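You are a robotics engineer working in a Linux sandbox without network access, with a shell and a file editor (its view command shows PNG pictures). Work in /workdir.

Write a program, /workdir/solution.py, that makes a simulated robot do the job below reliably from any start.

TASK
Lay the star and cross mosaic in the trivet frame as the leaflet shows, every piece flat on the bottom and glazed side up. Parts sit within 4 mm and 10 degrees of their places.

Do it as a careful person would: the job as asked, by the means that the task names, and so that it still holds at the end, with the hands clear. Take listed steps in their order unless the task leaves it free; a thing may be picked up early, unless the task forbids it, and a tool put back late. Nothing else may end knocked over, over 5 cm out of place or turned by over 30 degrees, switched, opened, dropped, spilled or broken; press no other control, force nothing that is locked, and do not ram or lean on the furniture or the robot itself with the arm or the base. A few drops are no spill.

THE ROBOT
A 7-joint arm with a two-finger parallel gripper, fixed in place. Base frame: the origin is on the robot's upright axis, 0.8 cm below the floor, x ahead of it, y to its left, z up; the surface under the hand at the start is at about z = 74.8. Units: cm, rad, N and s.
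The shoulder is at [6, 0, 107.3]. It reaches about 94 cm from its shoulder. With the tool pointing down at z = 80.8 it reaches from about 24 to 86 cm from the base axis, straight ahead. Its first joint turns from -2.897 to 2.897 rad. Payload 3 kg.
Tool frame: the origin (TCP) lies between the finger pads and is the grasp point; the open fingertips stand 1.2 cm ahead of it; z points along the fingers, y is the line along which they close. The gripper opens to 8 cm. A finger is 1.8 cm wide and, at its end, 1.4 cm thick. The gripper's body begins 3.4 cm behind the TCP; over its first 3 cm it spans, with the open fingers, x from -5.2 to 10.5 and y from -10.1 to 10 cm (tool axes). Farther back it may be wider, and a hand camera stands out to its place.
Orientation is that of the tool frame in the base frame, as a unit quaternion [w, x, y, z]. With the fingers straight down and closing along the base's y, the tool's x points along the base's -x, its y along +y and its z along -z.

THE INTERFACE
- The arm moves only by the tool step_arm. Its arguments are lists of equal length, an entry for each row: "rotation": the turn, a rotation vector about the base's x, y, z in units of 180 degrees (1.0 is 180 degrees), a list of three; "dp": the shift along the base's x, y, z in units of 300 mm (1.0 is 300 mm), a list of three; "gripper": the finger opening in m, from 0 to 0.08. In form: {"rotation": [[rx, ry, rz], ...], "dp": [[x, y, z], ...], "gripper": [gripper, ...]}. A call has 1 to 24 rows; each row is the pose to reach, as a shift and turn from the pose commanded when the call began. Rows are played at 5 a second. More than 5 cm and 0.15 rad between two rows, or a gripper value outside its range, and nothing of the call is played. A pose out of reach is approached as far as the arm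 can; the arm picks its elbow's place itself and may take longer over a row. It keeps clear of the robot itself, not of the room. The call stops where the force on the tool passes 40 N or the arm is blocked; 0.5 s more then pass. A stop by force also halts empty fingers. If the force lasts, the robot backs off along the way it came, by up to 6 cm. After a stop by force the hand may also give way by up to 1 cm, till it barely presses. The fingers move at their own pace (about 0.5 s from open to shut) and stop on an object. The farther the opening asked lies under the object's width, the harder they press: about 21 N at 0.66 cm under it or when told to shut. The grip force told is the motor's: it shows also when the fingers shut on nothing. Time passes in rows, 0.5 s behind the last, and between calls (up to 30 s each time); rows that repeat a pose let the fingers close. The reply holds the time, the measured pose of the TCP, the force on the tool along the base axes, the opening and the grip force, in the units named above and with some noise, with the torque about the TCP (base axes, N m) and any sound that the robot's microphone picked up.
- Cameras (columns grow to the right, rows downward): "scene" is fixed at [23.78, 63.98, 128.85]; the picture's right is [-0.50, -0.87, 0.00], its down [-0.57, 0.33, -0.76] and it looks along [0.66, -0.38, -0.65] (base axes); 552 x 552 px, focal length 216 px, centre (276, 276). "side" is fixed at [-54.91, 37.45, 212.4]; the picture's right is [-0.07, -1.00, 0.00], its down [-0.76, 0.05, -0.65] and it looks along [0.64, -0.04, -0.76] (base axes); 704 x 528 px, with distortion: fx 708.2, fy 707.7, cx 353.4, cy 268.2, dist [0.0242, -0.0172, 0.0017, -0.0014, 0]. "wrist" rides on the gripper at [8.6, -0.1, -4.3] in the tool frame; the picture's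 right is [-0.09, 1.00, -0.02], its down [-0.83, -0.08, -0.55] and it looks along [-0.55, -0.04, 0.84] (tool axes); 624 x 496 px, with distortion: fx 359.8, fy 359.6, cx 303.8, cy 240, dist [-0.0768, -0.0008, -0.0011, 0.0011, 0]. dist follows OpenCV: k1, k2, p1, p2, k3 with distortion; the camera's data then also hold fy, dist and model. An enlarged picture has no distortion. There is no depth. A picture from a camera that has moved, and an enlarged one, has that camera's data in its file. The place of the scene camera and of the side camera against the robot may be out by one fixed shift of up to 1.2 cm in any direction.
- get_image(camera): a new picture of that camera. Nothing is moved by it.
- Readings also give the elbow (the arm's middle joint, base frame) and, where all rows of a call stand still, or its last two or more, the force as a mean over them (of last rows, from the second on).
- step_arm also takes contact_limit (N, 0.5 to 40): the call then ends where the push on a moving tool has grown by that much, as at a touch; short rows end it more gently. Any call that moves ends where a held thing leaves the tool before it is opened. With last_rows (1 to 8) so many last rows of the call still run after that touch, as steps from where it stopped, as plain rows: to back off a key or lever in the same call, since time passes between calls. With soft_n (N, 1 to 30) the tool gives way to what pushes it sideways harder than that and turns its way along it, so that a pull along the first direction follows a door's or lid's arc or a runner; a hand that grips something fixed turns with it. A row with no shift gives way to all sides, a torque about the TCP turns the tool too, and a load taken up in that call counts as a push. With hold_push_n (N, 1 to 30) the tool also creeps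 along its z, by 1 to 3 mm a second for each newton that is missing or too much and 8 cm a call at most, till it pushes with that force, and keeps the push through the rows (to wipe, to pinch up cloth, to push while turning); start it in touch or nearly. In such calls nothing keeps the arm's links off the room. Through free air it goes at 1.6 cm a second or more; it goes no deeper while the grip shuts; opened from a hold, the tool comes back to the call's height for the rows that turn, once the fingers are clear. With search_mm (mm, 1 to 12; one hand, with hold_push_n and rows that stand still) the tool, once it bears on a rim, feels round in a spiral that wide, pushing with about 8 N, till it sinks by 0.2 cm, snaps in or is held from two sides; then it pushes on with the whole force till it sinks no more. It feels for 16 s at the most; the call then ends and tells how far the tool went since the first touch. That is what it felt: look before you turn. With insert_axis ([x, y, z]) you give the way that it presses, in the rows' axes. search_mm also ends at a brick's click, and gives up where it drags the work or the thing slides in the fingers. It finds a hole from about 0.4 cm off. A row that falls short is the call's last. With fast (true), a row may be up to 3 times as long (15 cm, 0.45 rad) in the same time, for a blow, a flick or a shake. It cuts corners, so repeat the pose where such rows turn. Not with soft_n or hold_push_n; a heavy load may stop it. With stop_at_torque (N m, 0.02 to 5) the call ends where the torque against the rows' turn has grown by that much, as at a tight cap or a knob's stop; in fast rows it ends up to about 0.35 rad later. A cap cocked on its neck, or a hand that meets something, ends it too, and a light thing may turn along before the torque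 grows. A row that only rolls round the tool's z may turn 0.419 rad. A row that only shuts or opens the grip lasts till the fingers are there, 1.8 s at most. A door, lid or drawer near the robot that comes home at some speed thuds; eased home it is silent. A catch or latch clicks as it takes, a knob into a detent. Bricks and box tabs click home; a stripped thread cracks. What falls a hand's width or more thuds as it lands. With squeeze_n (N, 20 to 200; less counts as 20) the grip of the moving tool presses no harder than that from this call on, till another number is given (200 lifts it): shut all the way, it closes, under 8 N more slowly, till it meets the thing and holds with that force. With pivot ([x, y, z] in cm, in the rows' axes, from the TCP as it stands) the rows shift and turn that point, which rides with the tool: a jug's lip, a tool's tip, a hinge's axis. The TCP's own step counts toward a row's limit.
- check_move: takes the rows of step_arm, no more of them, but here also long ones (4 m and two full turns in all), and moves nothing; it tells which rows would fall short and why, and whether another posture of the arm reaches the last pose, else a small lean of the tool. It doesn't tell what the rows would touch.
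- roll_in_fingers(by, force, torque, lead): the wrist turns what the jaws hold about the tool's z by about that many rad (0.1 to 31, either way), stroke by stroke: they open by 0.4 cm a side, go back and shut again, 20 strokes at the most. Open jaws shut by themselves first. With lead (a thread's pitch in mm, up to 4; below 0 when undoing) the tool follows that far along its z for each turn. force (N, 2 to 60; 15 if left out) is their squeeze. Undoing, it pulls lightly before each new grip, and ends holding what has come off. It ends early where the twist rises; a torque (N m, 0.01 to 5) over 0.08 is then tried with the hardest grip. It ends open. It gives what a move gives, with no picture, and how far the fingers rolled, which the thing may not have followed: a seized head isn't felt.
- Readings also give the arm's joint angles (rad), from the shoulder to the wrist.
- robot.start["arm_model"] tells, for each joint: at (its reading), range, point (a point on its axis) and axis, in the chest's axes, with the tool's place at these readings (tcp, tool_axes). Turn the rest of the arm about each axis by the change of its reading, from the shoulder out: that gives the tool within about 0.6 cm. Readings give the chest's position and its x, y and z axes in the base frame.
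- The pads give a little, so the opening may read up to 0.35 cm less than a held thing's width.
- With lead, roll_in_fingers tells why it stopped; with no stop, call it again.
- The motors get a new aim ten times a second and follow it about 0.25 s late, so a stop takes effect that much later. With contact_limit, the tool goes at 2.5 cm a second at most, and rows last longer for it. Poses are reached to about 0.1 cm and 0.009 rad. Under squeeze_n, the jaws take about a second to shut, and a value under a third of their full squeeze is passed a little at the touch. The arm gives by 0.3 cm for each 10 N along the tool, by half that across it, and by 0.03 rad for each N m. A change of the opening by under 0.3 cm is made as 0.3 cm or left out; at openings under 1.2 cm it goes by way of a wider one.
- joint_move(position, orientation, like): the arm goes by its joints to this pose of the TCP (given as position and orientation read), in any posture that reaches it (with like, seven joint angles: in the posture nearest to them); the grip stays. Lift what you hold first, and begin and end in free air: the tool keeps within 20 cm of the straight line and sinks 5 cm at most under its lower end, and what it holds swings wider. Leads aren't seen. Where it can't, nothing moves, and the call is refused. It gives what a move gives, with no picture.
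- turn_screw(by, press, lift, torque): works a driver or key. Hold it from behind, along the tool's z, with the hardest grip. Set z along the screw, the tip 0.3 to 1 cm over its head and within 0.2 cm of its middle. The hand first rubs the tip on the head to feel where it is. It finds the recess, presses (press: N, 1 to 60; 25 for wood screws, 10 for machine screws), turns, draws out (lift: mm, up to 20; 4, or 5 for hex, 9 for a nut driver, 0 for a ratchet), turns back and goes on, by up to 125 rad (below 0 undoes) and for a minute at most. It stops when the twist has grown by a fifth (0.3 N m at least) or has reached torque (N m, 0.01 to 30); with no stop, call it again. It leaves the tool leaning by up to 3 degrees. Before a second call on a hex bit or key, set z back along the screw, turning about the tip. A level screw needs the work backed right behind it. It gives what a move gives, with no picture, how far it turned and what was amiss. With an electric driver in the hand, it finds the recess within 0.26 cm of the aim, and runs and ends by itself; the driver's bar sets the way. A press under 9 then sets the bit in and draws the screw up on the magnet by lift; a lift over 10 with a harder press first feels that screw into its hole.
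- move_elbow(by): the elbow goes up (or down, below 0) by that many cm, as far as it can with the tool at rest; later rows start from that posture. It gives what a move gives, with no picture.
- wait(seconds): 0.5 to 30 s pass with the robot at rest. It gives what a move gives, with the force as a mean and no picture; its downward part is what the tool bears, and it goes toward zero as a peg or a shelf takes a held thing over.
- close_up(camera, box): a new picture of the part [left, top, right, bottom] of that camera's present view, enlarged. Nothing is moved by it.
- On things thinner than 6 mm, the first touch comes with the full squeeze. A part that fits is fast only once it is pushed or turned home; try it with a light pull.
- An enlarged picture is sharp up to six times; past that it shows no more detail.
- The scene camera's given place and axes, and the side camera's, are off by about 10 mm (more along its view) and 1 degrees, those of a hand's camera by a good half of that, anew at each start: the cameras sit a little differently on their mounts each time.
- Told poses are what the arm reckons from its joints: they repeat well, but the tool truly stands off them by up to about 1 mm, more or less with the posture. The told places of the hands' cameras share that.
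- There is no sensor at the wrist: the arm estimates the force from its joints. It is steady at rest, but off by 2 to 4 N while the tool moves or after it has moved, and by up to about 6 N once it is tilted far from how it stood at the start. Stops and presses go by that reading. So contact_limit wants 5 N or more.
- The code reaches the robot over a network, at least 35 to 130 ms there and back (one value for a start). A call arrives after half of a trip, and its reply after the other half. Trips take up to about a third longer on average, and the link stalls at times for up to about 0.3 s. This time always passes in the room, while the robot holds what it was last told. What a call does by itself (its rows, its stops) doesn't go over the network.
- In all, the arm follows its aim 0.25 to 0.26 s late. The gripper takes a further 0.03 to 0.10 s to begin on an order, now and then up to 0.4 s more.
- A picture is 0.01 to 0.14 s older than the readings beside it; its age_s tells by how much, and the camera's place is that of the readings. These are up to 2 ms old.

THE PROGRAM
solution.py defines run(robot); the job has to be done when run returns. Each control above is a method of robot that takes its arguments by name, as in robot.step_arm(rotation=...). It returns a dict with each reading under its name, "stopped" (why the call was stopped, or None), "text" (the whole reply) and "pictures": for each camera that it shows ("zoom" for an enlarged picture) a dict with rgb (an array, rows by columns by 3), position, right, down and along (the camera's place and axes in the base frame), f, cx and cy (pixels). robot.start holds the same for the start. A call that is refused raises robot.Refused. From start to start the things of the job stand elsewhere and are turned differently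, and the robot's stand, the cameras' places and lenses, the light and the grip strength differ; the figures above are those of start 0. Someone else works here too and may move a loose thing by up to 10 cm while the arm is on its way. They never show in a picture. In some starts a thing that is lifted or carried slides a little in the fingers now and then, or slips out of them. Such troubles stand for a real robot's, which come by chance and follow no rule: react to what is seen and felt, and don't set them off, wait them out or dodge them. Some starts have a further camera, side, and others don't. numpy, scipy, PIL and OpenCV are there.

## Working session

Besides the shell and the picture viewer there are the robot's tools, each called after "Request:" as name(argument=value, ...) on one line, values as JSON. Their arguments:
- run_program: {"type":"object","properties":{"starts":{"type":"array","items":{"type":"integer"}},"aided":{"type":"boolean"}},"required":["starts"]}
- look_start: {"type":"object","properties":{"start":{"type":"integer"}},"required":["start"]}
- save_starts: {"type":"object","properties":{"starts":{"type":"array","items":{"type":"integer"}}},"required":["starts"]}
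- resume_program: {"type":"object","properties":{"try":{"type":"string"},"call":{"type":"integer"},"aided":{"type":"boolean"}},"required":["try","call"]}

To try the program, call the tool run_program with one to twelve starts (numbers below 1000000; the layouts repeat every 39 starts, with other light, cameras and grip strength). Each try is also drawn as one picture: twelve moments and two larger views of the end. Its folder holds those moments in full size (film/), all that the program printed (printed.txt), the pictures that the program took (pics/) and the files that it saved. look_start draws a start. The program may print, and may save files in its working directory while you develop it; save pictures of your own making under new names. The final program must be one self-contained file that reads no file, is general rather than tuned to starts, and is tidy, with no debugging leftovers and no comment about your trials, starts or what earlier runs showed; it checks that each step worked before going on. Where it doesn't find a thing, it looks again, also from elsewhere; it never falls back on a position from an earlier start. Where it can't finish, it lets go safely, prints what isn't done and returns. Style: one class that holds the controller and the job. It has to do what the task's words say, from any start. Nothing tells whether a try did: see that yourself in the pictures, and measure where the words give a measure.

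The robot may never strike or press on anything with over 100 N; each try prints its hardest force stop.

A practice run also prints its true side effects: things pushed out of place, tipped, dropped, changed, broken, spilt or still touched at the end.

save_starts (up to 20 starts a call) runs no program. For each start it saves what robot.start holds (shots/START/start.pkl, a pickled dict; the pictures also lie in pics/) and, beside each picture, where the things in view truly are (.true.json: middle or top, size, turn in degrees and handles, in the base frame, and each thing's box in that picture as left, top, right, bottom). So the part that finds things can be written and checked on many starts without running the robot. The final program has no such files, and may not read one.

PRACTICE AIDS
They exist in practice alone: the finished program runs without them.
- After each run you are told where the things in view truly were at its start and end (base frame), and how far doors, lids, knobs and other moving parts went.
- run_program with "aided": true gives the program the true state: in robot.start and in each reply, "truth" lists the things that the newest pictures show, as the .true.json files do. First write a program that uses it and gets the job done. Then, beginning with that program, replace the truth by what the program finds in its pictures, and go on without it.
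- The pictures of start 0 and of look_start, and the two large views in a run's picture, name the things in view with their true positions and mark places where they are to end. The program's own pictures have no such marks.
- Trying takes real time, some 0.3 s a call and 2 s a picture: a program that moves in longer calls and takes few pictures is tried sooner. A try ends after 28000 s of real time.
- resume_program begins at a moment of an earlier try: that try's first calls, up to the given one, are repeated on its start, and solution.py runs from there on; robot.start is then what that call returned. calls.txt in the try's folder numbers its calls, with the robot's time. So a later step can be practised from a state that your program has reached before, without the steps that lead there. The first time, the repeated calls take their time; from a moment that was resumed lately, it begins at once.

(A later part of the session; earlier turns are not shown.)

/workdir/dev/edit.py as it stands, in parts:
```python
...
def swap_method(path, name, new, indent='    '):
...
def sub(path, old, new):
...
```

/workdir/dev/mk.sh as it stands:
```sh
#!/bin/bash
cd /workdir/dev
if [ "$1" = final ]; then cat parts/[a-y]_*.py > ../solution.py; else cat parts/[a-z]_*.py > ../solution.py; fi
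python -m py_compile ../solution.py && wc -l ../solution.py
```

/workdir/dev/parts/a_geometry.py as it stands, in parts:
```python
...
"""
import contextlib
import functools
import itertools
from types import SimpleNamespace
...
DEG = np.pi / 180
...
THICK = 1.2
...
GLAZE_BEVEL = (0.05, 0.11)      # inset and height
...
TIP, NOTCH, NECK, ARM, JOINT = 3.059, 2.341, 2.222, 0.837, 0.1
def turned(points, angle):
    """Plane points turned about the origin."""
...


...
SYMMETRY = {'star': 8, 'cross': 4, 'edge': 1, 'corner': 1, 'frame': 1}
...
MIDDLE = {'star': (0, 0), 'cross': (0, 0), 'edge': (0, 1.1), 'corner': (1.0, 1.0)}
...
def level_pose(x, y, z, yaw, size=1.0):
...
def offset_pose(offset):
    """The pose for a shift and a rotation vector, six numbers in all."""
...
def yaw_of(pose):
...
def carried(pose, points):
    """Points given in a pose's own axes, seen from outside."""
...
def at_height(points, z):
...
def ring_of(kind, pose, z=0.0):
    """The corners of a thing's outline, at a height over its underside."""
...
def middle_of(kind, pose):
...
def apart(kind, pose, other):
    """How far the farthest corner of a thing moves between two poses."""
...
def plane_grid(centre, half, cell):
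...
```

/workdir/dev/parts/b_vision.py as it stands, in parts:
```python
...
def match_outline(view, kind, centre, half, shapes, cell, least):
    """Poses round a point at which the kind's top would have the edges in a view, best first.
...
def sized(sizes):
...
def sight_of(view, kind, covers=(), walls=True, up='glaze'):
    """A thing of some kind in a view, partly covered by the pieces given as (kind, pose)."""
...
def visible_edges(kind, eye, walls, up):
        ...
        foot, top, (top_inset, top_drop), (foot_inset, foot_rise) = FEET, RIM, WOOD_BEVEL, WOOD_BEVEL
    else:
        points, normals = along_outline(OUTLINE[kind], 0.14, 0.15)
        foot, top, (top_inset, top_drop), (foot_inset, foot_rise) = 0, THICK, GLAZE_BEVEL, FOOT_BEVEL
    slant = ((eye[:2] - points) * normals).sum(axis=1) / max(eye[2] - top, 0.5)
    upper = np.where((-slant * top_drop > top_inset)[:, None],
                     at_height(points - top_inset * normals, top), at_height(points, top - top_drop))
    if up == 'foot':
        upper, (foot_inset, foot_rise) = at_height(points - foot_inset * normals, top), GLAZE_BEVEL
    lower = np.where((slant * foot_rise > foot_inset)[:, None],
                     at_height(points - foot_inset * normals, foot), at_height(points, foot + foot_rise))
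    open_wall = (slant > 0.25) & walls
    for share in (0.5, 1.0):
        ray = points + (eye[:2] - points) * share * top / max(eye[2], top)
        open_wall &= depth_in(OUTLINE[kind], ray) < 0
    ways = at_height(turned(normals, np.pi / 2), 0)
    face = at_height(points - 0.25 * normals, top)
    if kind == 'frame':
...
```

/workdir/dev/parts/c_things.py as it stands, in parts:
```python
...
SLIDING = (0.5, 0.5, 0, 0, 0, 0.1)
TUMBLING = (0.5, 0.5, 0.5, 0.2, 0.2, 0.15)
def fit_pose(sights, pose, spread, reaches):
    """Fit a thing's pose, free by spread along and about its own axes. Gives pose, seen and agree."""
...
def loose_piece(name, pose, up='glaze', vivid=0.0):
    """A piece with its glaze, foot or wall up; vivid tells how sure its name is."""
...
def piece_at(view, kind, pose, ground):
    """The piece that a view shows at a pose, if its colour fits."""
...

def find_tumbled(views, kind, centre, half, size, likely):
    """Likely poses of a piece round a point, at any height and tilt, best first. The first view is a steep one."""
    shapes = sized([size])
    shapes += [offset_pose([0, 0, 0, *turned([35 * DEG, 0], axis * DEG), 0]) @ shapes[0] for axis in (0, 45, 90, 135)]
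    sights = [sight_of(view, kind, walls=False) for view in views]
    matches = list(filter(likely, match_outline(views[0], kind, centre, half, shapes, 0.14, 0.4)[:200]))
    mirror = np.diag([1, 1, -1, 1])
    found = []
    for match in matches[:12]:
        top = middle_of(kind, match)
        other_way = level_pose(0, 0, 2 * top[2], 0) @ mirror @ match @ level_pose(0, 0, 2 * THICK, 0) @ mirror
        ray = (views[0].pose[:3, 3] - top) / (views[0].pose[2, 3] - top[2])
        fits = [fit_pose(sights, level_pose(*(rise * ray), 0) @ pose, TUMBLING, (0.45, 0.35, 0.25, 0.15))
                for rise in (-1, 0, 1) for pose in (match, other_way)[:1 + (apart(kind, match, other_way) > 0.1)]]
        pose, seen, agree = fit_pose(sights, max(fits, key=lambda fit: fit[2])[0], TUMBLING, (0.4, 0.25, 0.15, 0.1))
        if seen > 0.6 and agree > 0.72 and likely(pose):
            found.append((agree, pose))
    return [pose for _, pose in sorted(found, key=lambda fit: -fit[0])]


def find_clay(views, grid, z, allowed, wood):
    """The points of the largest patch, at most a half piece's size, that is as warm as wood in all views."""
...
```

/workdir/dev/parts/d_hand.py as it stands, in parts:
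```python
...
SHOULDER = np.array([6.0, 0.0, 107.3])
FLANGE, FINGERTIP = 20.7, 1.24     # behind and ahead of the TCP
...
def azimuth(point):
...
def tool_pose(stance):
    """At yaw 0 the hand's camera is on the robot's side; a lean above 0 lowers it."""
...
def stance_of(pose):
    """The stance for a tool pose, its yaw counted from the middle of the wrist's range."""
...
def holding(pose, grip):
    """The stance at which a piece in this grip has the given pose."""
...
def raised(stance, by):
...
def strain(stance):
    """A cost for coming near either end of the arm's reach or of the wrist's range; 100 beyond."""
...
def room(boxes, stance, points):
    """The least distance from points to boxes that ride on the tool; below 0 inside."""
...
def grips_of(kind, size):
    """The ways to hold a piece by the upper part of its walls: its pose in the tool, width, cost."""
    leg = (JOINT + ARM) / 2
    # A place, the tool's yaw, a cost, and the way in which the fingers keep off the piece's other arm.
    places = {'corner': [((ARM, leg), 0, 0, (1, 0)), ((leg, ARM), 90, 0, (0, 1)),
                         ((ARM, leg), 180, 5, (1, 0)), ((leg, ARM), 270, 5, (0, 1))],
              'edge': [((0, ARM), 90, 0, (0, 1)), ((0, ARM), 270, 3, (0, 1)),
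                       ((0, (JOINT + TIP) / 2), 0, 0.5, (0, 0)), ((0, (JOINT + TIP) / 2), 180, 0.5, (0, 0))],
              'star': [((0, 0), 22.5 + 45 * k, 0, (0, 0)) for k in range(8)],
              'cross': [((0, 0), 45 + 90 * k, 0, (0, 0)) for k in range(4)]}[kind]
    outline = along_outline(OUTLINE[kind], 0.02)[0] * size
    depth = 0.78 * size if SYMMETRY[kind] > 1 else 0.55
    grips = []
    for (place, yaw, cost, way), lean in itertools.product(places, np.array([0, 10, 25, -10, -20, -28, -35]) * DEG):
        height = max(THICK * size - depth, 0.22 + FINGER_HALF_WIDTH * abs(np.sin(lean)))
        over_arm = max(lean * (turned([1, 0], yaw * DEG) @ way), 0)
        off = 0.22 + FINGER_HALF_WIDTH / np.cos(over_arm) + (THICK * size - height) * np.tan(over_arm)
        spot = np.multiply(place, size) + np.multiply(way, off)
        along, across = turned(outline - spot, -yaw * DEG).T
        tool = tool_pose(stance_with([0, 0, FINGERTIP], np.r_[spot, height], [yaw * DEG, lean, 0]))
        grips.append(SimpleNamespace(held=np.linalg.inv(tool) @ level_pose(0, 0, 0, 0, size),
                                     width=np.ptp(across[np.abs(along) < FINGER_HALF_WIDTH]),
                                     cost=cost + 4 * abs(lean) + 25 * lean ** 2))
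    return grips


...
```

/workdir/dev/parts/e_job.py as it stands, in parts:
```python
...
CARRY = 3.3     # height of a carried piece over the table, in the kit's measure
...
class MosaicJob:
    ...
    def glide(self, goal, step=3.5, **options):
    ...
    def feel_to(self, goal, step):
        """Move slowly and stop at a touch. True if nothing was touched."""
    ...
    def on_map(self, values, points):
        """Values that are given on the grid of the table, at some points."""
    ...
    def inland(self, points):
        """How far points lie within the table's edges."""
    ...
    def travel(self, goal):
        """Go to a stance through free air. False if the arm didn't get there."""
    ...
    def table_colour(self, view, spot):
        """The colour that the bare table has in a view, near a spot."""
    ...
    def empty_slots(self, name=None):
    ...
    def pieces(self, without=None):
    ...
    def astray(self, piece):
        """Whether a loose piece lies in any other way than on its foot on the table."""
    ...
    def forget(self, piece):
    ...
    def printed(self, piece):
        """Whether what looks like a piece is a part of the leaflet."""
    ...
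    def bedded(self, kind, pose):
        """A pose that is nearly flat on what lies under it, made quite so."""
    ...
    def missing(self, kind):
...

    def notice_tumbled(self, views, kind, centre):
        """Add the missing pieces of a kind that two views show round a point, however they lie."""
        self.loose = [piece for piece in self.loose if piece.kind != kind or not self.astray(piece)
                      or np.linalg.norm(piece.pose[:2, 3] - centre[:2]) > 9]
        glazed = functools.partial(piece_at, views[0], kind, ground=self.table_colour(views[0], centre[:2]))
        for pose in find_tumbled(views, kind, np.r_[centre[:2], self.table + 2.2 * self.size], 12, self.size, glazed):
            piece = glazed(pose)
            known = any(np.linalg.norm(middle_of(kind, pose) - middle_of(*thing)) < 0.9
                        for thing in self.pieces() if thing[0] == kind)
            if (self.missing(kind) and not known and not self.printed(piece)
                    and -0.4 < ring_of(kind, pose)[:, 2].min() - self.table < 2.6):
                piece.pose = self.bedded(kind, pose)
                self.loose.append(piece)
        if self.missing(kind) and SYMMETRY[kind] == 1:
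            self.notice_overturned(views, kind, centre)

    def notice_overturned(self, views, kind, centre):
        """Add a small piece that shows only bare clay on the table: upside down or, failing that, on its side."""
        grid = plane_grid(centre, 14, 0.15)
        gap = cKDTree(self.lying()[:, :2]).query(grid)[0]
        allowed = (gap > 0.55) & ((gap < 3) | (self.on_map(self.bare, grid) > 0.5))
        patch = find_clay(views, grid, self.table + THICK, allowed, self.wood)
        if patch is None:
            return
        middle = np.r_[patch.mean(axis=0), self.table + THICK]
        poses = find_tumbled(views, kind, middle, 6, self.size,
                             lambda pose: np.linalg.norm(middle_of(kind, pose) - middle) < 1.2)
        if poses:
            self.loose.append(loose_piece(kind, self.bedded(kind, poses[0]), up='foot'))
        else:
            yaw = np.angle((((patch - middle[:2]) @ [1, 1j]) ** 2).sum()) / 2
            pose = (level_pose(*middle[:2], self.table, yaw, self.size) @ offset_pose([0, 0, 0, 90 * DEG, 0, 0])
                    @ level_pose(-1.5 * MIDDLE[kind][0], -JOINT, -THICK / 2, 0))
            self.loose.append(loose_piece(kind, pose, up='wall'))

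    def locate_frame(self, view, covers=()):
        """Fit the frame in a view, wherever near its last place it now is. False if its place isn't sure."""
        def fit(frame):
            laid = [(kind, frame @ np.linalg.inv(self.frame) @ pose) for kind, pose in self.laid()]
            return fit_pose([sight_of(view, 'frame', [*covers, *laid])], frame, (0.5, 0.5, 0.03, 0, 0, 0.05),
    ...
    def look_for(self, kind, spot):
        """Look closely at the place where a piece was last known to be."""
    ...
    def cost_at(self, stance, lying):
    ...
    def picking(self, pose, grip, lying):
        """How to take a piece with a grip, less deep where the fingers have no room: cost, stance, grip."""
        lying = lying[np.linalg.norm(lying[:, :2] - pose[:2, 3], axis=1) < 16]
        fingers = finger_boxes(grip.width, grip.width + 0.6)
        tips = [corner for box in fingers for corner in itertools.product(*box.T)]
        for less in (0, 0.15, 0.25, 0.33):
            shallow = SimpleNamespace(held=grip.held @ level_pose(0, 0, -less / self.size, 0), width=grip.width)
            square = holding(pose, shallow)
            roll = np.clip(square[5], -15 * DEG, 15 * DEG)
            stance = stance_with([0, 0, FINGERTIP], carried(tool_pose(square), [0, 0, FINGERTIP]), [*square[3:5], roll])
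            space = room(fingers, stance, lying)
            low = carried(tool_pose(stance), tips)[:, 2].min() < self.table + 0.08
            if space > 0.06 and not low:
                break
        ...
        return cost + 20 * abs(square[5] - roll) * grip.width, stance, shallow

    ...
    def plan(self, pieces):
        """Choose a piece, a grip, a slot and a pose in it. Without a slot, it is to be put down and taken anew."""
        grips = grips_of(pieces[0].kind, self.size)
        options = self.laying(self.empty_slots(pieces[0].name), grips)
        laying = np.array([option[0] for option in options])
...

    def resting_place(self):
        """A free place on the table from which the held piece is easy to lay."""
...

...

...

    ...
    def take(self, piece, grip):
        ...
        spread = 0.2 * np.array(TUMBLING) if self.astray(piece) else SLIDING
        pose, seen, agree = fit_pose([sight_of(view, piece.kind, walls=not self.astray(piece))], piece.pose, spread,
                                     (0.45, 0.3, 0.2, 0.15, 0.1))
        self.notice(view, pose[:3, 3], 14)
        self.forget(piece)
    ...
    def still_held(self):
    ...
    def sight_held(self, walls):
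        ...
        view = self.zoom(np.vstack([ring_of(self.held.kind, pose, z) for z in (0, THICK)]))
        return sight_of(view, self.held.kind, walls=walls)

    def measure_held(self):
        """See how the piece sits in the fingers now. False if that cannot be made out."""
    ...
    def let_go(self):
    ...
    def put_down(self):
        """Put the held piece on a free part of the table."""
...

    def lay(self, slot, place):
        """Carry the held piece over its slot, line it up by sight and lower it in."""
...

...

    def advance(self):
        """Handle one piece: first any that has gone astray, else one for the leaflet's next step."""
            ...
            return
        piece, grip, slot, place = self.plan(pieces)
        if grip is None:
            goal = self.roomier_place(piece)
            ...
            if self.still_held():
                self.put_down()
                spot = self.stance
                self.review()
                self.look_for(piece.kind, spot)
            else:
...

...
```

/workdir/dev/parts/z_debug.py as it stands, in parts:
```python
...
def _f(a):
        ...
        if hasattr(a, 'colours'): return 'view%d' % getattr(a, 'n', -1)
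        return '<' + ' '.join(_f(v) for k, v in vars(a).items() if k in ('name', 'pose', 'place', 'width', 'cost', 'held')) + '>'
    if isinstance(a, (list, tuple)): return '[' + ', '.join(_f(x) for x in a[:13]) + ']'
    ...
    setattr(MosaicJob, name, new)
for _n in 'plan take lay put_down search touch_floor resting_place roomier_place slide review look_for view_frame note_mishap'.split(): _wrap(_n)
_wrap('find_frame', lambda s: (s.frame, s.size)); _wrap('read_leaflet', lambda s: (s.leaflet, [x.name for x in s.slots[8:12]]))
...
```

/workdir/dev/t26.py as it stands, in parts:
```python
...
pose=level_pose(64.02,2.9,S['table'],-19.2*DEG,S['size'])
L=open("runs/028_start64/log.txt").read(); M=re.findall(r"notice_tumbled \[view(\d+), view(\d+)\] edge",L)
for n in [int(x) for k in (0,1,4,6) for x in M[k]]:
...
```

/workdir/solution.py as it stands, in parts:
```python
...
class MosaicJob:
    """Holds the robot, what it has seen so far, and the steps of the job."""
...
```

```bash
cd /workdir && python - <<'E'
exec(open('dev/edit.py').read())
sub(B,'''        upper, (foot_inset, foot_rise) = at_height(points - foot_inset * normals, top), GLAZE_BEVEL
''','''        upper = at_height(points - foot_inset / 2 * normals, top - foot_rise / 2)
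        foot_inset, foot_rise = GLAZE_BEVEL
''')
sub(D,"np.array([0, 10, 25, -10, -20, -28, -35])","np.array([0, 10, 20, -10, -20, -28, -35])")
sub(D,'''    """The ways to hold a piece by the upper part of its walls: its pose in the tool, width, cost."""''',
'''    """The ways to hold a piece by the upper part of its walls.

    Each gives the piece's pose in the tool, the width, a cost, and whether it can stand the piece on its side.
    """''')
sub(D,'''        over_arm = max(lean * (turned([1, 0], yaw * DEG) @ way), 0)
''','''        outward = turned([1, 0], yaw * DEG) @ way
        over_arm = max(lean * outward, 0)
''')
sub(D,'''cost=cost + 4 * abs(lean) + 25 * lean ** 2))''','''cost=cost + 4 * abs(lean) + 25 * lean ** 2,
                                     turns=lean > 15 * DEG and outward < -0.5))''')
sub(J,'''            shallow = SimpleNamespace(held=grip.held @ level_pose(0, 0, -less / self.size, 0), width=grip.width)
''','''            shallow = copy.copy(grip)
            shallow.held = grip.held @ level_pose(0, 0, -less / self.size, 0)
''')
sub(A,'import contextlib\n','import contextlib\nimport copy\n')
swap_method(C,'find_tumbled','''
def find_tumbled(views, kind, centre, half, size, ground):
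    """The pieces of a kind round a point, at any height and tilt, best first. The first view is a steep one."""
    shapes = sized([size])
    shapes += [offset_pose([0, 0, 0, *turned([35 * DEG, 0], axis * DEG), 0]) @ shapes[0] for axis in (0, 45, 90, 135)]
    sights = [sight_of(view, kind, walls=False) for view in views]
    matches = [pose for pose in match_outline(views[0], kind, centre, half, shapes, 0.14, 0.4)[:200]
               if piece_at(views[0], kind, pose, ground)]
    mirror = np.diag([1, 1, -1, 1])
    found = []
    for match in matches[:12]:
        top = middle_of(kind, match)
        other_way = level_pose(0, 0, 2 * top[2], 0) @ mirror @ match @ level_pose(0, 0, 2 * THICK, 0) @ mirror
        ray = (views[0].pose[:3, 3] - top) / (views[0].pose[2, 3] - top[2])
        fits = [fit_pose(sights, level_pose(*(rise * ray), 0) @ pose, TUMBLING, (0.45, 0.35, 0.25, 0.15))
                for rise in (-1, 0, 1) for pose in (match, other_way)[:1 + (apart(kind, match, other_way) > 0.1)]]
        pose, seen, agree = fit_pose(sights, max(fits, key=lambda fit: fit[2])[0], TUMBLING, (0.4, 0.25, 0.15, 0.1))
        if seen > 0.6 and agree > 0.72:
            found.append((agree, piece_at(views[0], kind, pose, ground)))
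    return [piece for _, piece in sorted(found, key=lambda fit: -fit[0]) if piece]
''','')
swap_method(J,'notice_tumbled','''
    def notice_tumbled(self, views, kind, centre):
        """Add the missing pieces of a kind that two views show round a point, however they lie."""
        self.loose = [piece for piece in self.loose if piece.kind != kind or not self.astray(piece)
                      or np.linalg.norm(piece.pose[:2, 3] - centre[:2]) > 9]
        for piece in find_tumbled(views, kind, np.r_[centre[:2], self.table + 2.2 * self.size], 12, self.size,
                                  self.table_colour(views[0], centre[:2])):
            known = any(np.linalg.norm(middle_of(kind, piece.pose) - middle_of(*thing)) < 0.9
                        for thing in self.pieces() if thing[0] == kind)
            if (self.missing(kind) and not known and not self.printed(piece)
                    and -0.4 < ring_of(kind, piece.pose)[:, 2].min() - self.table < 2.6):
                piece.pose = self.bedded(kind, piece.pose)
                self.loose.append(piece)
        if self.missing(kind) and SYMMETRY[kind] == 1:
            self.notice_overturned(views, kind, centre)
''')
swap_method(J,'notice_overturned','''
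    def notice_overturned(self, views, kind, centre):
        """Add a small piece that shows only bare clay on the table: upside down or, failing that, on its side."""
        grid = plane_grid(centre, 14, 0.15)
        gap = cKDTree(self.lying()[:, :2]).query(grid)[0]
        allowed = (gap > 0.55) & ((gap < 3) | (self.on_map(self.bare, grid) > 0.5))
        patch = find_clay(views, grid, self.table + THICK, allowed, self.wood)
        if patch is None:
            return
        middle = np.r_[patch.mean(axis=0), self.table + THICK * self.size]
        sights = [sight_of(view, kind, [('frame', self.frame)], up='foot') for view in views]
        fits = [fit_pose(sights, pose, SLIDING, (0.3, 0.2, 0.15))
                for pose in match_outline(views[0], kind, middle, 6, sized([self.size]), 0.14, 0.3)
                if np.linalg.norm(middle_of(kind, pose) - middle) < 1.5]
        pose, seen, agree = max(fits, key=lambda fit: fit[2], default=(None, 0, 0))
        if seen > 0.4 and agree > 0.6:
            self.loose.append(loose_piece(kind, pose, up='foot'))
        else:
            yaw = np.angle((((patch - middle[:2]) @ [1, 1j]) ** 2).sum()) / 2
            pose = (level_pose(*middle[:2], self.table, yaw, self.size) @ offset_pose([0, 0, 0, 90 * DEG, 0, 0])
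                    @ level_pose(-1.5 * MIDDLE[kind][0], -JOINT, -THICK / 2, 0))
            self.loose.append(loose_piece(kind, pose, up='wall'))
''')
swap_method(J,'laying','''
    def laying(self, piece, grips):
        """For each grip, the cheapest way to lay a piece with it: (cost, slot, pose in the frame).

        A piece that lies upside down has no slot yet, and needs a grip that can turn it.
        """
        if piece.up == 'foot':
            return [(0 if grip.turns else 1000, None, None) for grip in grips]
        lying = self.lying(near=self.frame[:3, 3])[::4]
        ways = [(slot, slot.place @ level_pose(0, 0, 0, 2 * np.pi * k / SYMMETRY[slot.kind]))
                for slot in self.empty_slots(piece.name) for k in range(SYMMETRY[slot.kind])]
        options = []
        for grip in grips:
            stances = [holding(self.frame @ place, grip) for _, place in ways]
            costs = [self.cost_at(s, lying) + 0.3 * abs(s[3] - azimuth(s) - 20 * DEG) for s in stances]
            options.append((min(costs) + grip.cost, *ways[int(np.argmin(costs))]))
        return options
''')
sub(J,"options = self.laying(self.empty_slots(pieces[0].name), grips)","options = self.laying(pieces[0], grips)")
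swap_method(J,'resting_place','''
    def free_spot(self):
        """A point of the bare table that is near the hand, in easy reach and well away from everything."""
        cells = self.grid[::4, ::4][self.bare[::4, ::4]]
        awkward = (2 * np.maximum(9 - cKDTree(self.lying()[:, :2]).query(cells)[0], 0) ** 2
                   + np.maximum(15 - cKDTree(self.standing[:, :2]).query(cells)[0], 0) ** 2
                   + 2 * np.maximum(10 - self.inland(cells), 0) ** 2
                   + np.maximum(np.abs(np.linalg.norm(cells - SHOULDER[:2], axis=1) - 60) - 12, 0) ** 2
                   + 0.1 * np.linalg.norm(cells - self.stance[:2], axis=1))
        return cells[awkward.argmin()]

    def resting_place(self):
        """A free place on the table from which the held piece is easy to go on with."""
        piece, lying, spot = self.held, self.lying(), self.free_spot()
        grips = [grip for grip in grips_of(piece.kind, self.size) if grip.cost < 12]
        laying = [option[0] for option in self.laying(piece, grips)]
        easiest = np.argsort(laying)[:8]

        def cost(pose):
            stance = holding(pose, piece.grip)
            later = min(self.picking(pose, grips[k], lying)[0] + laying[k] for k in easiest)
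            return 2 * self.cost_at(stance, lying) + 0.3 * abs(stance[3] - self.stance[3]) + later

        return min((level_pose(*spot, self.table, yaw * DEG, self.size)
                    @ level_pose(*np.negative(MIDDLE[piece.kind]), 0, 0) for yaw in range(0, 360, 25)), key=cost)
''')
sub(J,'''        pose, seen, agree = fit_pose([sight_of(view, piece.kind, walls=not self.astray(piece))], piece.pose, spread,
                                     (0.45, 0.3, 0.2, 0.15, 0.1))
''','''        sight = sight_of(view, piece.kind, walls=not self.astray(piece), up=piece.up)
        pose, seen, agree = fit_pose([sight], piece.pose, spread, (0.45, 0.3, 0.2, 0.15, 0.1))
''')
sub(J,"return sight_of(view, self.held.kind, walls=walls)","return sight_of(view, self.held.kind, walls=walls, up=self.held.up)")
sub(J,'''    def lay(self, slot, place):''','''    def turn_over(self):
        """Stand the held piece on its side by leaning the hand far back, then push it over onto its foot."""
        piece, lying, spot = self.held, self.lying(), self.free_spot()

        def standing(yaw):
            pose = tool_pose(np.r_[0, 0, 0, yaw, -54 * DEG, 0]) @ piece.grip.held
            lowest = ring_of(piece.kind, pose)[:, 2].min()
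            return stance_of(tool_pose(np.r_[spot, self.table - lowest, yaw, -54 * DEG, 0]))

        self.measure_held()
        stance = min((standing(yaw * DEG) for yaw in range(0, 360, 10)),
                     key=lambda stance: self.cost_at(stance, lying) + abs(stance[3] - azimuth(stance)))
        if not (self.cost_at(stance, lying) < 100 and self.travel(raised(stance, CARRY * self.size))):
            self.put_down()
        elif self.still_held():
            self.feel_to(stance, 0.2)
            self.let_go()
            self.tip_over(middle_of(piece.kind, tool_pose(stance) @ piece.grip.held)[:2], stance[3])

    def tip_over(self, spot, heading):
        """Push over, with the shut fingers, a small piece that stands on its side."""
        start, end = (np.r_[spot + turned([ahead, 0], heading), self.table + 2.2 * self.size + FINGERTIP]
                      for ahead in (-3, 1))
        start = min((stance_of(tool_pose(np.r_[start, heading + turn, 0, 0])) for turn in (0, np.pi)), key=self.risk)
        self.opening = 0.0
        if self.travel(raised(start, 2.5)):
            if self.feel_to(start, 0.25):
                self.feel_to(np.r_[end, start[3:]], 0.3)
            self.glide(raised(self.stance, 7), 1.0)

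    def lay(self, slot, place):''')
sub(J,'''        piece, grip, slot, place = self.plan(pieces)
''','''        if pieces[0].up == 'wall':
            self.topple(pieces[0])
            return
        piece, grip, slot, place = self.plan(pieces)
''')
sub(J,'''        else:
            self.put_down()
            self.look_for(piece.kind, self.stance)
''','''        else:
            self.turn_over() if piece.up == 'foot' and grip.turns else self.put_down()
            self.look_for(piece.kind, self.stance)
''')
sub(J,'''    def advance(self):''','''    def topple(self, piece):
        """Tip a piece that stands on its side toward where there is more room."""
        self.forget(piece)
        spot, others = carried(piece.pose, [*MIDDLE[piece.kind], THICK / 2])[:2], cKDTree(self.lying()[:, :2])
        self.tip_over(spot, max(yaw_of(piece.pose) + np.array([90, -90]) * DEG,
                                key=lambda heading: others.query(spot + turned([2, 0], heading))[0]))
        self.look_for(piece.kind, spot)

    def advance(self):''')
sub(Z,"'plan take lay put_down search","'turn_over tip_over topple plan take lay put_down search")
sub(Z,"('name', 'pose', 'place', 'width', 'cost', 'held')","('name', 'pose', 'place', 'width', 'cost', 'held', 'up')")
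E
dev/mk.sh; cat > dev/t27.py <<'E'
exec(open('/workdir/dev/lib.py').read())
for r in (44,48,52,56,60,66,72):
    print(r,[ (y,round(strain(np.r_[6+r,0,77.5,y*DEG,-54*DEG,0]),1)) for y in range(-100,201,30)])
E
python dev/t27.py
```

```text
1712 ../solution.py
44 [(-100, np.float64(0.5)), (-70, np.float64(0.0)), (-40, np.float64(0.0)), (-10, np.float64(0.0)), (20, np.float64(0.0)), (50, np.float64(0.0)), (80, np.float64(0.0)), (110, np.float64(0.0)), (140, np.float64(0.0)), (170, np.float64(0.0)), (200, np.float64(1.5))]
48 [(-100, np.float64(0.5)), (-70, np.float64(0.0)), (-40, np.float64(0.0)), (-10, np.float64(0.0)), (20, np.float64(0.0)), (50, np.float64(0.0)), (80, np.float64(0.0)), (110, np.float64(0.0)), (140, np.float64(0.0)), (170, np.float64(0.0)), (200, np.float64(1.5))]
52 [(-100, np.float64(0.5)), (-70, np.float64(0.0)), (-40, np.float64(0.0)), (-10, np.float64(0.0)), (20, np.float64(0.0)), (50, np.float64(0.0)), (80, np.float64(0.0)), (110, np.float64(0.0)), (140, np.float64(0.0)), (170, np.float64(0.0)), (200, np.float64(1.5))]
56 [(-100, np.float64(0.5)), (-70, np.float64(0.0)), (-40, np.float64(0.0)), (-10, np.float64(0.0)), (20, np.float64(0.0)), (50, np.float64(0.0)), (80, np.float64(0.0)), (110, np.float64(0.0)), (140, np.float64(0.0)), (170, np.float64(0.0)), (200, np.float64(1.5))]
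60 [(-100, np.float64(0.5)), (-70, np.float64(0.0)), (-40, np.float64(0.0)), (-10, np.float64(102.6)), (20, np.float64(101.8)), (50, np.float64(0.0)), (80, np.float64(0.0)), (110, np.float64(0.0)), (140, np.float64(0.0)), (170, np.float64(0.0)), (200, np.float64(1.5))]
66 [(-100, np.float64(0.5)), (-70, np.float64(0.0)), (-40, np.float64(104.7)), (-10, np.float64(108.5)), (20, np.float64(107.7)), (50, np.float64(102.7)), (80, np.float64(0.0)), (110, np.float64(0.0)), (140, np.float64(0.0)), (170, np.float64(0.0)), (200, np.float64(1.5))]
72 [(-100, np.float64(0.5)), (-70, np.float64(103.3)), (-40, np.float64(110.6)), (-10, np.float64(114.5)), (20, np.float64(113.7)), (50, np.float64(108.5)), (80, np.float64(0.5)), (110, np.float64(0.0)), (140, np.float64(0.0)), (170, np.float64(0.0)), (200, np.float64(1.5))]
```

```bash
cd /workdir && python - <<'E'
exec(open('dev/edit.py').read())
s=open(J).read()
if "abs(stance[3] - azimuth(stance) - 70 * DEG)" not in s:
    sub(J,"self.cost_at(stance, lying) + abs(stance[3] - azimuth(stance)))","self.cost_at(stance, lying) + abs(stance[3] - azimuth(stance) - 70 * DEG))")
E
cat > dev/inject_flip.py <<'E'


# ---- flip injection
_all0 = MosaicJob.lay_all
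def _all(self):
    if FLIP(self):
        for kind in ('corner', 'edge'):
            next(p for p in self.loose if p.kind == kind).up = 'foot'
    _all0(self)
MosaicJob.lay_all = _all
E
dev/mk.sh; cat dev/inject_flip.py >> solution.py; echo "FLIP = lambda job: True" >> solution.py; grep -n "def turn_over" -A32 solution.py
```

```text
1712 ../solution.py
1442:    def turn_over(self):
1443-        """Stand the held piece on its side by leaning the hand far back, then push it over onto its foot."""
1444-        piece, lying, spot = self.held, self.lying(), self.free_spot()
1445-
1446-        def standing(yaw):
1447-            pose = tool_pose(np.r_[0, 0, 0, yaw, -54 * DEG, 0]) @ piece.grip.held
1448-            lowest = ring_of(piece.kind, pose)[:, 2].min()
1449-            return stance_of(tool_pose(np.r_[spot, self.table - lowest, yaw, -54 * DEG, 0]))
1450-
1451-        self.measure_held()
1452-        stance = min((standing(yaw * DEG) for yaw in range(0, 360, 10)),
1453-                     key=lambda stance: self.cost_at(stance, lying) + abs(stance[3] - azimuth(stance) - 70 * DEG))
1454-        if not (self.cost_at(stance, lying) < 100 and self.travel(raised(stance, CARRY * self.size))):
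1455-            self.put_down()
1456-        elif self.still_held():
1457-            self.feel_to(stance, 0.2)
1458-            self.let_go()
1459-            self.tip_over(middle_of(piece.kind, tool_pose(stance) @ piece.grip.held)[:2], stance[3])
1460-
1461-    def tip_over(self, spot, heading):
1462-        """Push over, with the shut fingers, a small piece that stands on its side."""
1463-        start, end = (np.r_[spot + turned([ahead, 0], heading), self.table + 2.2 * self.size + FINGERTIP]
1464-                      for ahead in (-3, 1))
1465-        start = min((stance_of(tool_pose(np.r_[start, heading + turn, 0, 0])) for turn in (0, np.pi)), key=self.risk)
1466-        self.opening = 0.0
1467-        if self.travel(raised(start, 2.5)):
1468-            if self.feel_to(start, 0.25):
1469-                self.feel_to(np.r_[end, start[3:]], 0.3)
1470-            self.glide(raised(self.stance, 7), 1.0)
1471-
1472-    def lay(self, slot, place):
1473-        """Carry the held piece over its slot, line it up by sight and lower it in."""
1474-        piece, grip = self.held, self.held.grip
```

Request:
run_program(starts=[2,6,10], aided=true)

```text
start 2: the program ran to its end; ended at 808 s after 648 calls; force stops 0; side effects: none; picture: runs/029_start2/film.png
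truly, at the start (base frame, cm): trivet frame middle [38.7, 51.0, 74.0], turned -37.0 degrees; corner piece middle [9.1, 73.0, 73.9], turned -45.0 degrees; edge piece middle [68.6, 37.8, 73.9], turned 146.0 degrees; star piece middle [14.8, 54.0, 73.9], turned -112.0 degrees; corner piece middle [53.4, 60.3, 73.9], turned -4.0 degrees; edge piece middle [25.4, 76.1, 73.9], turned -179.0 degrees; star piece middle [49.0, 34.3, 73.9], turned 39.0 degrees; corner piece middle [46.4, 66.4, 73.9], turned 134.0 degrees; edge piece middle [46.0, 26.0, 73.9], turned -169.0 degrees; star piece middle [24.2, 58.9, 73.9], turned -85.0 degrees; corner piece middle [31.5, 37.2, 73.9], turned 124.0 degrees; edge piece middle [3.5, 60.5, 73.9], turned -140.0 degrees; star piece middle [57.5, 54.7, 73.9], turned -69.0 degrees; cross piece middle [60.5, 27.2, 73.9], turned 125.0 degrees
truly, at the end (base frame, cm): trivet frame middle [38.7, 51.0, 74.0], turned -37.0 degrees; corner piece middle [47.0, 54.5, 74.6], turned 142.0 degrees; edge piece middle [43.4, 57.1, 74.6], turned 143.0 degrees; star piece middle [44.9, 54.2, 74.6], turned 143.0 degrees; corner piece middle [34.4, 52.8, 74.6], turned -37.0 degrees; edge piece middle [38.0, 50.0, 74.6], turned -37.0 degrees; star piece middle [40.1, 57.9, 74.6], turned 53.0 degrees; corner piece middle [39.9, 59.9, 74.6], turned -128.0 degrees; edge piece middle [37.0, 56.3, 74.6], turned -127.0 degrees; star piece middle [36.5, 53.0, 74.6], turned -38.0 degrees; corner piece middle [41.5, 47.2, 74.6], turned 54.0 degrees; edge piece middle [44.3, 50.9, 74.6], turned 52.0 degrees; star piece middle [41.3, 49.4, 74.6], turned -37.0 degrees; cross piece middle [40.8, 53.6, 74.6], turned -127.0 degrees; leaflet middle [64.4, 69.6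, 87.6], turned -45.0 degrees
All pieces lie flat, at most 1.6 mm off their places.
worst mm/dz/deg [1.8 0.1 1. ]
cpu 37 pics 153 stops 4 MB 213

start 6: the program ran to its end; ended at 673 s after 533 calls; force stops 0; side effects: none; picture: runs/029_start6/film.png
truly, at the start (base frame, cm): trivet frame middle [50.4, 31.6, 75.3], turned 148.0 degrees; corner piece middle [41.1, 42.6, 75.2], turned -58.0 degrees; edge piece middle [48.3, 13.8, 75.2], turned 146.0 degrees; star piece middle [58.7, 19.8, 75.2], turned -85.0 degrees; corner piece middle [70.0, 34.3, 75.2], turned 60.0 degrees; edge piece middle [67.9, 3.0, 75.2], turned -150.0 degrees; star piece middle [40.8, 52.3, 75.2], turned 4.0 degrees; corner piece middle [70.3, 10.1, 75.2], turned 76.0 degrees; edge piece middle [49.0, 51.0, 75.2], turned -66.0 degrees; star piece middle [79.4, 9.0, 75.2], turned -70.0 degrees; corner piece middle [44.2, 60.6, 75.2], turned 26.0 degrees; edge piece middle [32.9, 34.6, 75.2], turned -178.0 degrees; star piece middle [15.4, 38.8, 75.2], turned -81.0 degrees; cross piece middle [75.4, 26.2, 75.2], turned 134.0 degrees; number five tile middle [2.4, 55.9, 79.5], turned -42.0 degrees; sprig tile middle [-3.3, 60.9, 79.5], turned -42.0 degrees
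truly, at the end (base frame, cm): trivet frame middle [50.4, 31.6, 75.3], turned 148.0 degrees; corner piece middle [55.0, 30.2, 75.9], turned 149.0 degrees; edge piece middle [52.6, 26.3, 75.9], turned 58.0 degrees; star piece middle [44.5, 27.8, 75.9], turned -77.0 degrees; corner piece middle [42.4, 27.2, 75.9], turned -31.0 degrees; edge piece middle [46.2, 24.7, 75.9], turned -32.0 degrees; star piece middle [47.7, 33.0, 75.9], turned 13.0 degrees; corner piece middle [50.3, 22.4, 75.9], turned 57.0 degrees; edge piece middle [44.7, 31.2, 75.9], turned -122.0 degrees; star piece middle [52.9, 29.7, 75.9], turned -77.0 degrees; corner piece middle [47.1, 35.0, 75.9], turned -122.0 degrees; edge piece middle [51.1, 32.6, 75.9], turned 148.0 degrees; star piece middle [49.7, 24.6, 75.9], turned 58.0 degrees; cross piece middle [48.6, 28.7, 75.9], turned 58.0 degrees; leaflet middle [76.9, 55.0, 86.9], turned -33.0 degrees
All pieces lie flat, at most 1.7 mm off their places.
worst mm/dz/deg [2.3 0.4 1. ]
cpu 30 pics 135 stops 4 MB 215

start 10: the program ran to its end; ended at 1194 s after 1236 calls; force stops 0; side effects: none; picture: runs/029_start10/film.png
truly, at the start (base frame, cm): trivet frame middle [45.2, 34.4, 75.1], turned -43.0 degrees; corner piece middle [39.5, 19.3, 74.9], turned -164.0 degrees; edge piece middle [16.9, 49.5, 74.9], turned 133.0 degrees; star piece middle [7.1, 54.2, 74.9], turned -54.0 degrees; corner piece middle [51.2, 3.9, 74.9], turned 106.0 degrees; edge piece middle [47.9, 16.5, 74.9], turned -151.0 degrees; star piece middle [31.7, 40.7, 74.9], turned -147.0 degrees; corner piece middle [33.2, 71.7, 74.9], turned 25.0 degrees; edge piece middle [24.2, 43.6, 74.9], turned 152.0 degrees; star piece middle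 [77.0, 22.2, 74.9], turned 28.0 degrees; corner piece middle [40.9, 11.6, 74.9], turned 117.0 degrees; edge piece middle [61.9, 15.6, 74.9], turned 38.0 degrees; star piece middle [27.5, 57.7, 74.9], turned -97.0 degrees; cross piece middle [61.5, 41.8, 74.9], turned 120.0 degrees; number five tile middle [-8.4, 65.9, 78.8], turned -45.0 degrees; thumb nut middle [1.0, 75.7, 75.0], turned -95.0 degrees
truly, at the end (base frame, cm): trivet frame middle [45.2, 34.4, 75.1], turned -43.0 degrees; corner piece middle [47.8, 30.3, 75.7], turned 47.0 degrees; edge piece middle [16.9, 49.5, 74.9], turned 133.0 degrees; star piece middle [7.1, 54.2, 74.9], turned -54.0 degrees; corner piece middle [40.9, 36.7, 75.7], turned -43.0 degrees; edge piece middle [47.9, 16.5, 74.9], turned -151.0 degrees; star piece middle [31.7, 40.7, 74.9], turned -147.0 degrees; corner piece middle [33.2, 71.7, 74.9], turned 25.0 degrees; edge piece middle [24.2, 43.6, 74.9], turned 152.0 degrees; star piece middle [77.0, 22.2, 74.9], turned 28.0 degrees; corner piece middle [54.1, 37.1, 75.7], turned 137.0 degrees; edge piece middle [61.9, 15.6, 74.9], turned 38.0 degrees; star piece middle [27.5, 57.7, 74.9], turned -97.0 degrees; cross piece middle [61.5, 41.8, 74.9], turned 120.0 degrees; leaflet middle [67.4, 57.6, 88.3], turned -47.0 degrees
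The job is not finished: too many steps went wrong.
Not in place: corner, edge, edge, edge, edge, blue star, blue star, yellow star, yellow star, cross.
cpu 59 pics 170 stops 384 MB 190
```

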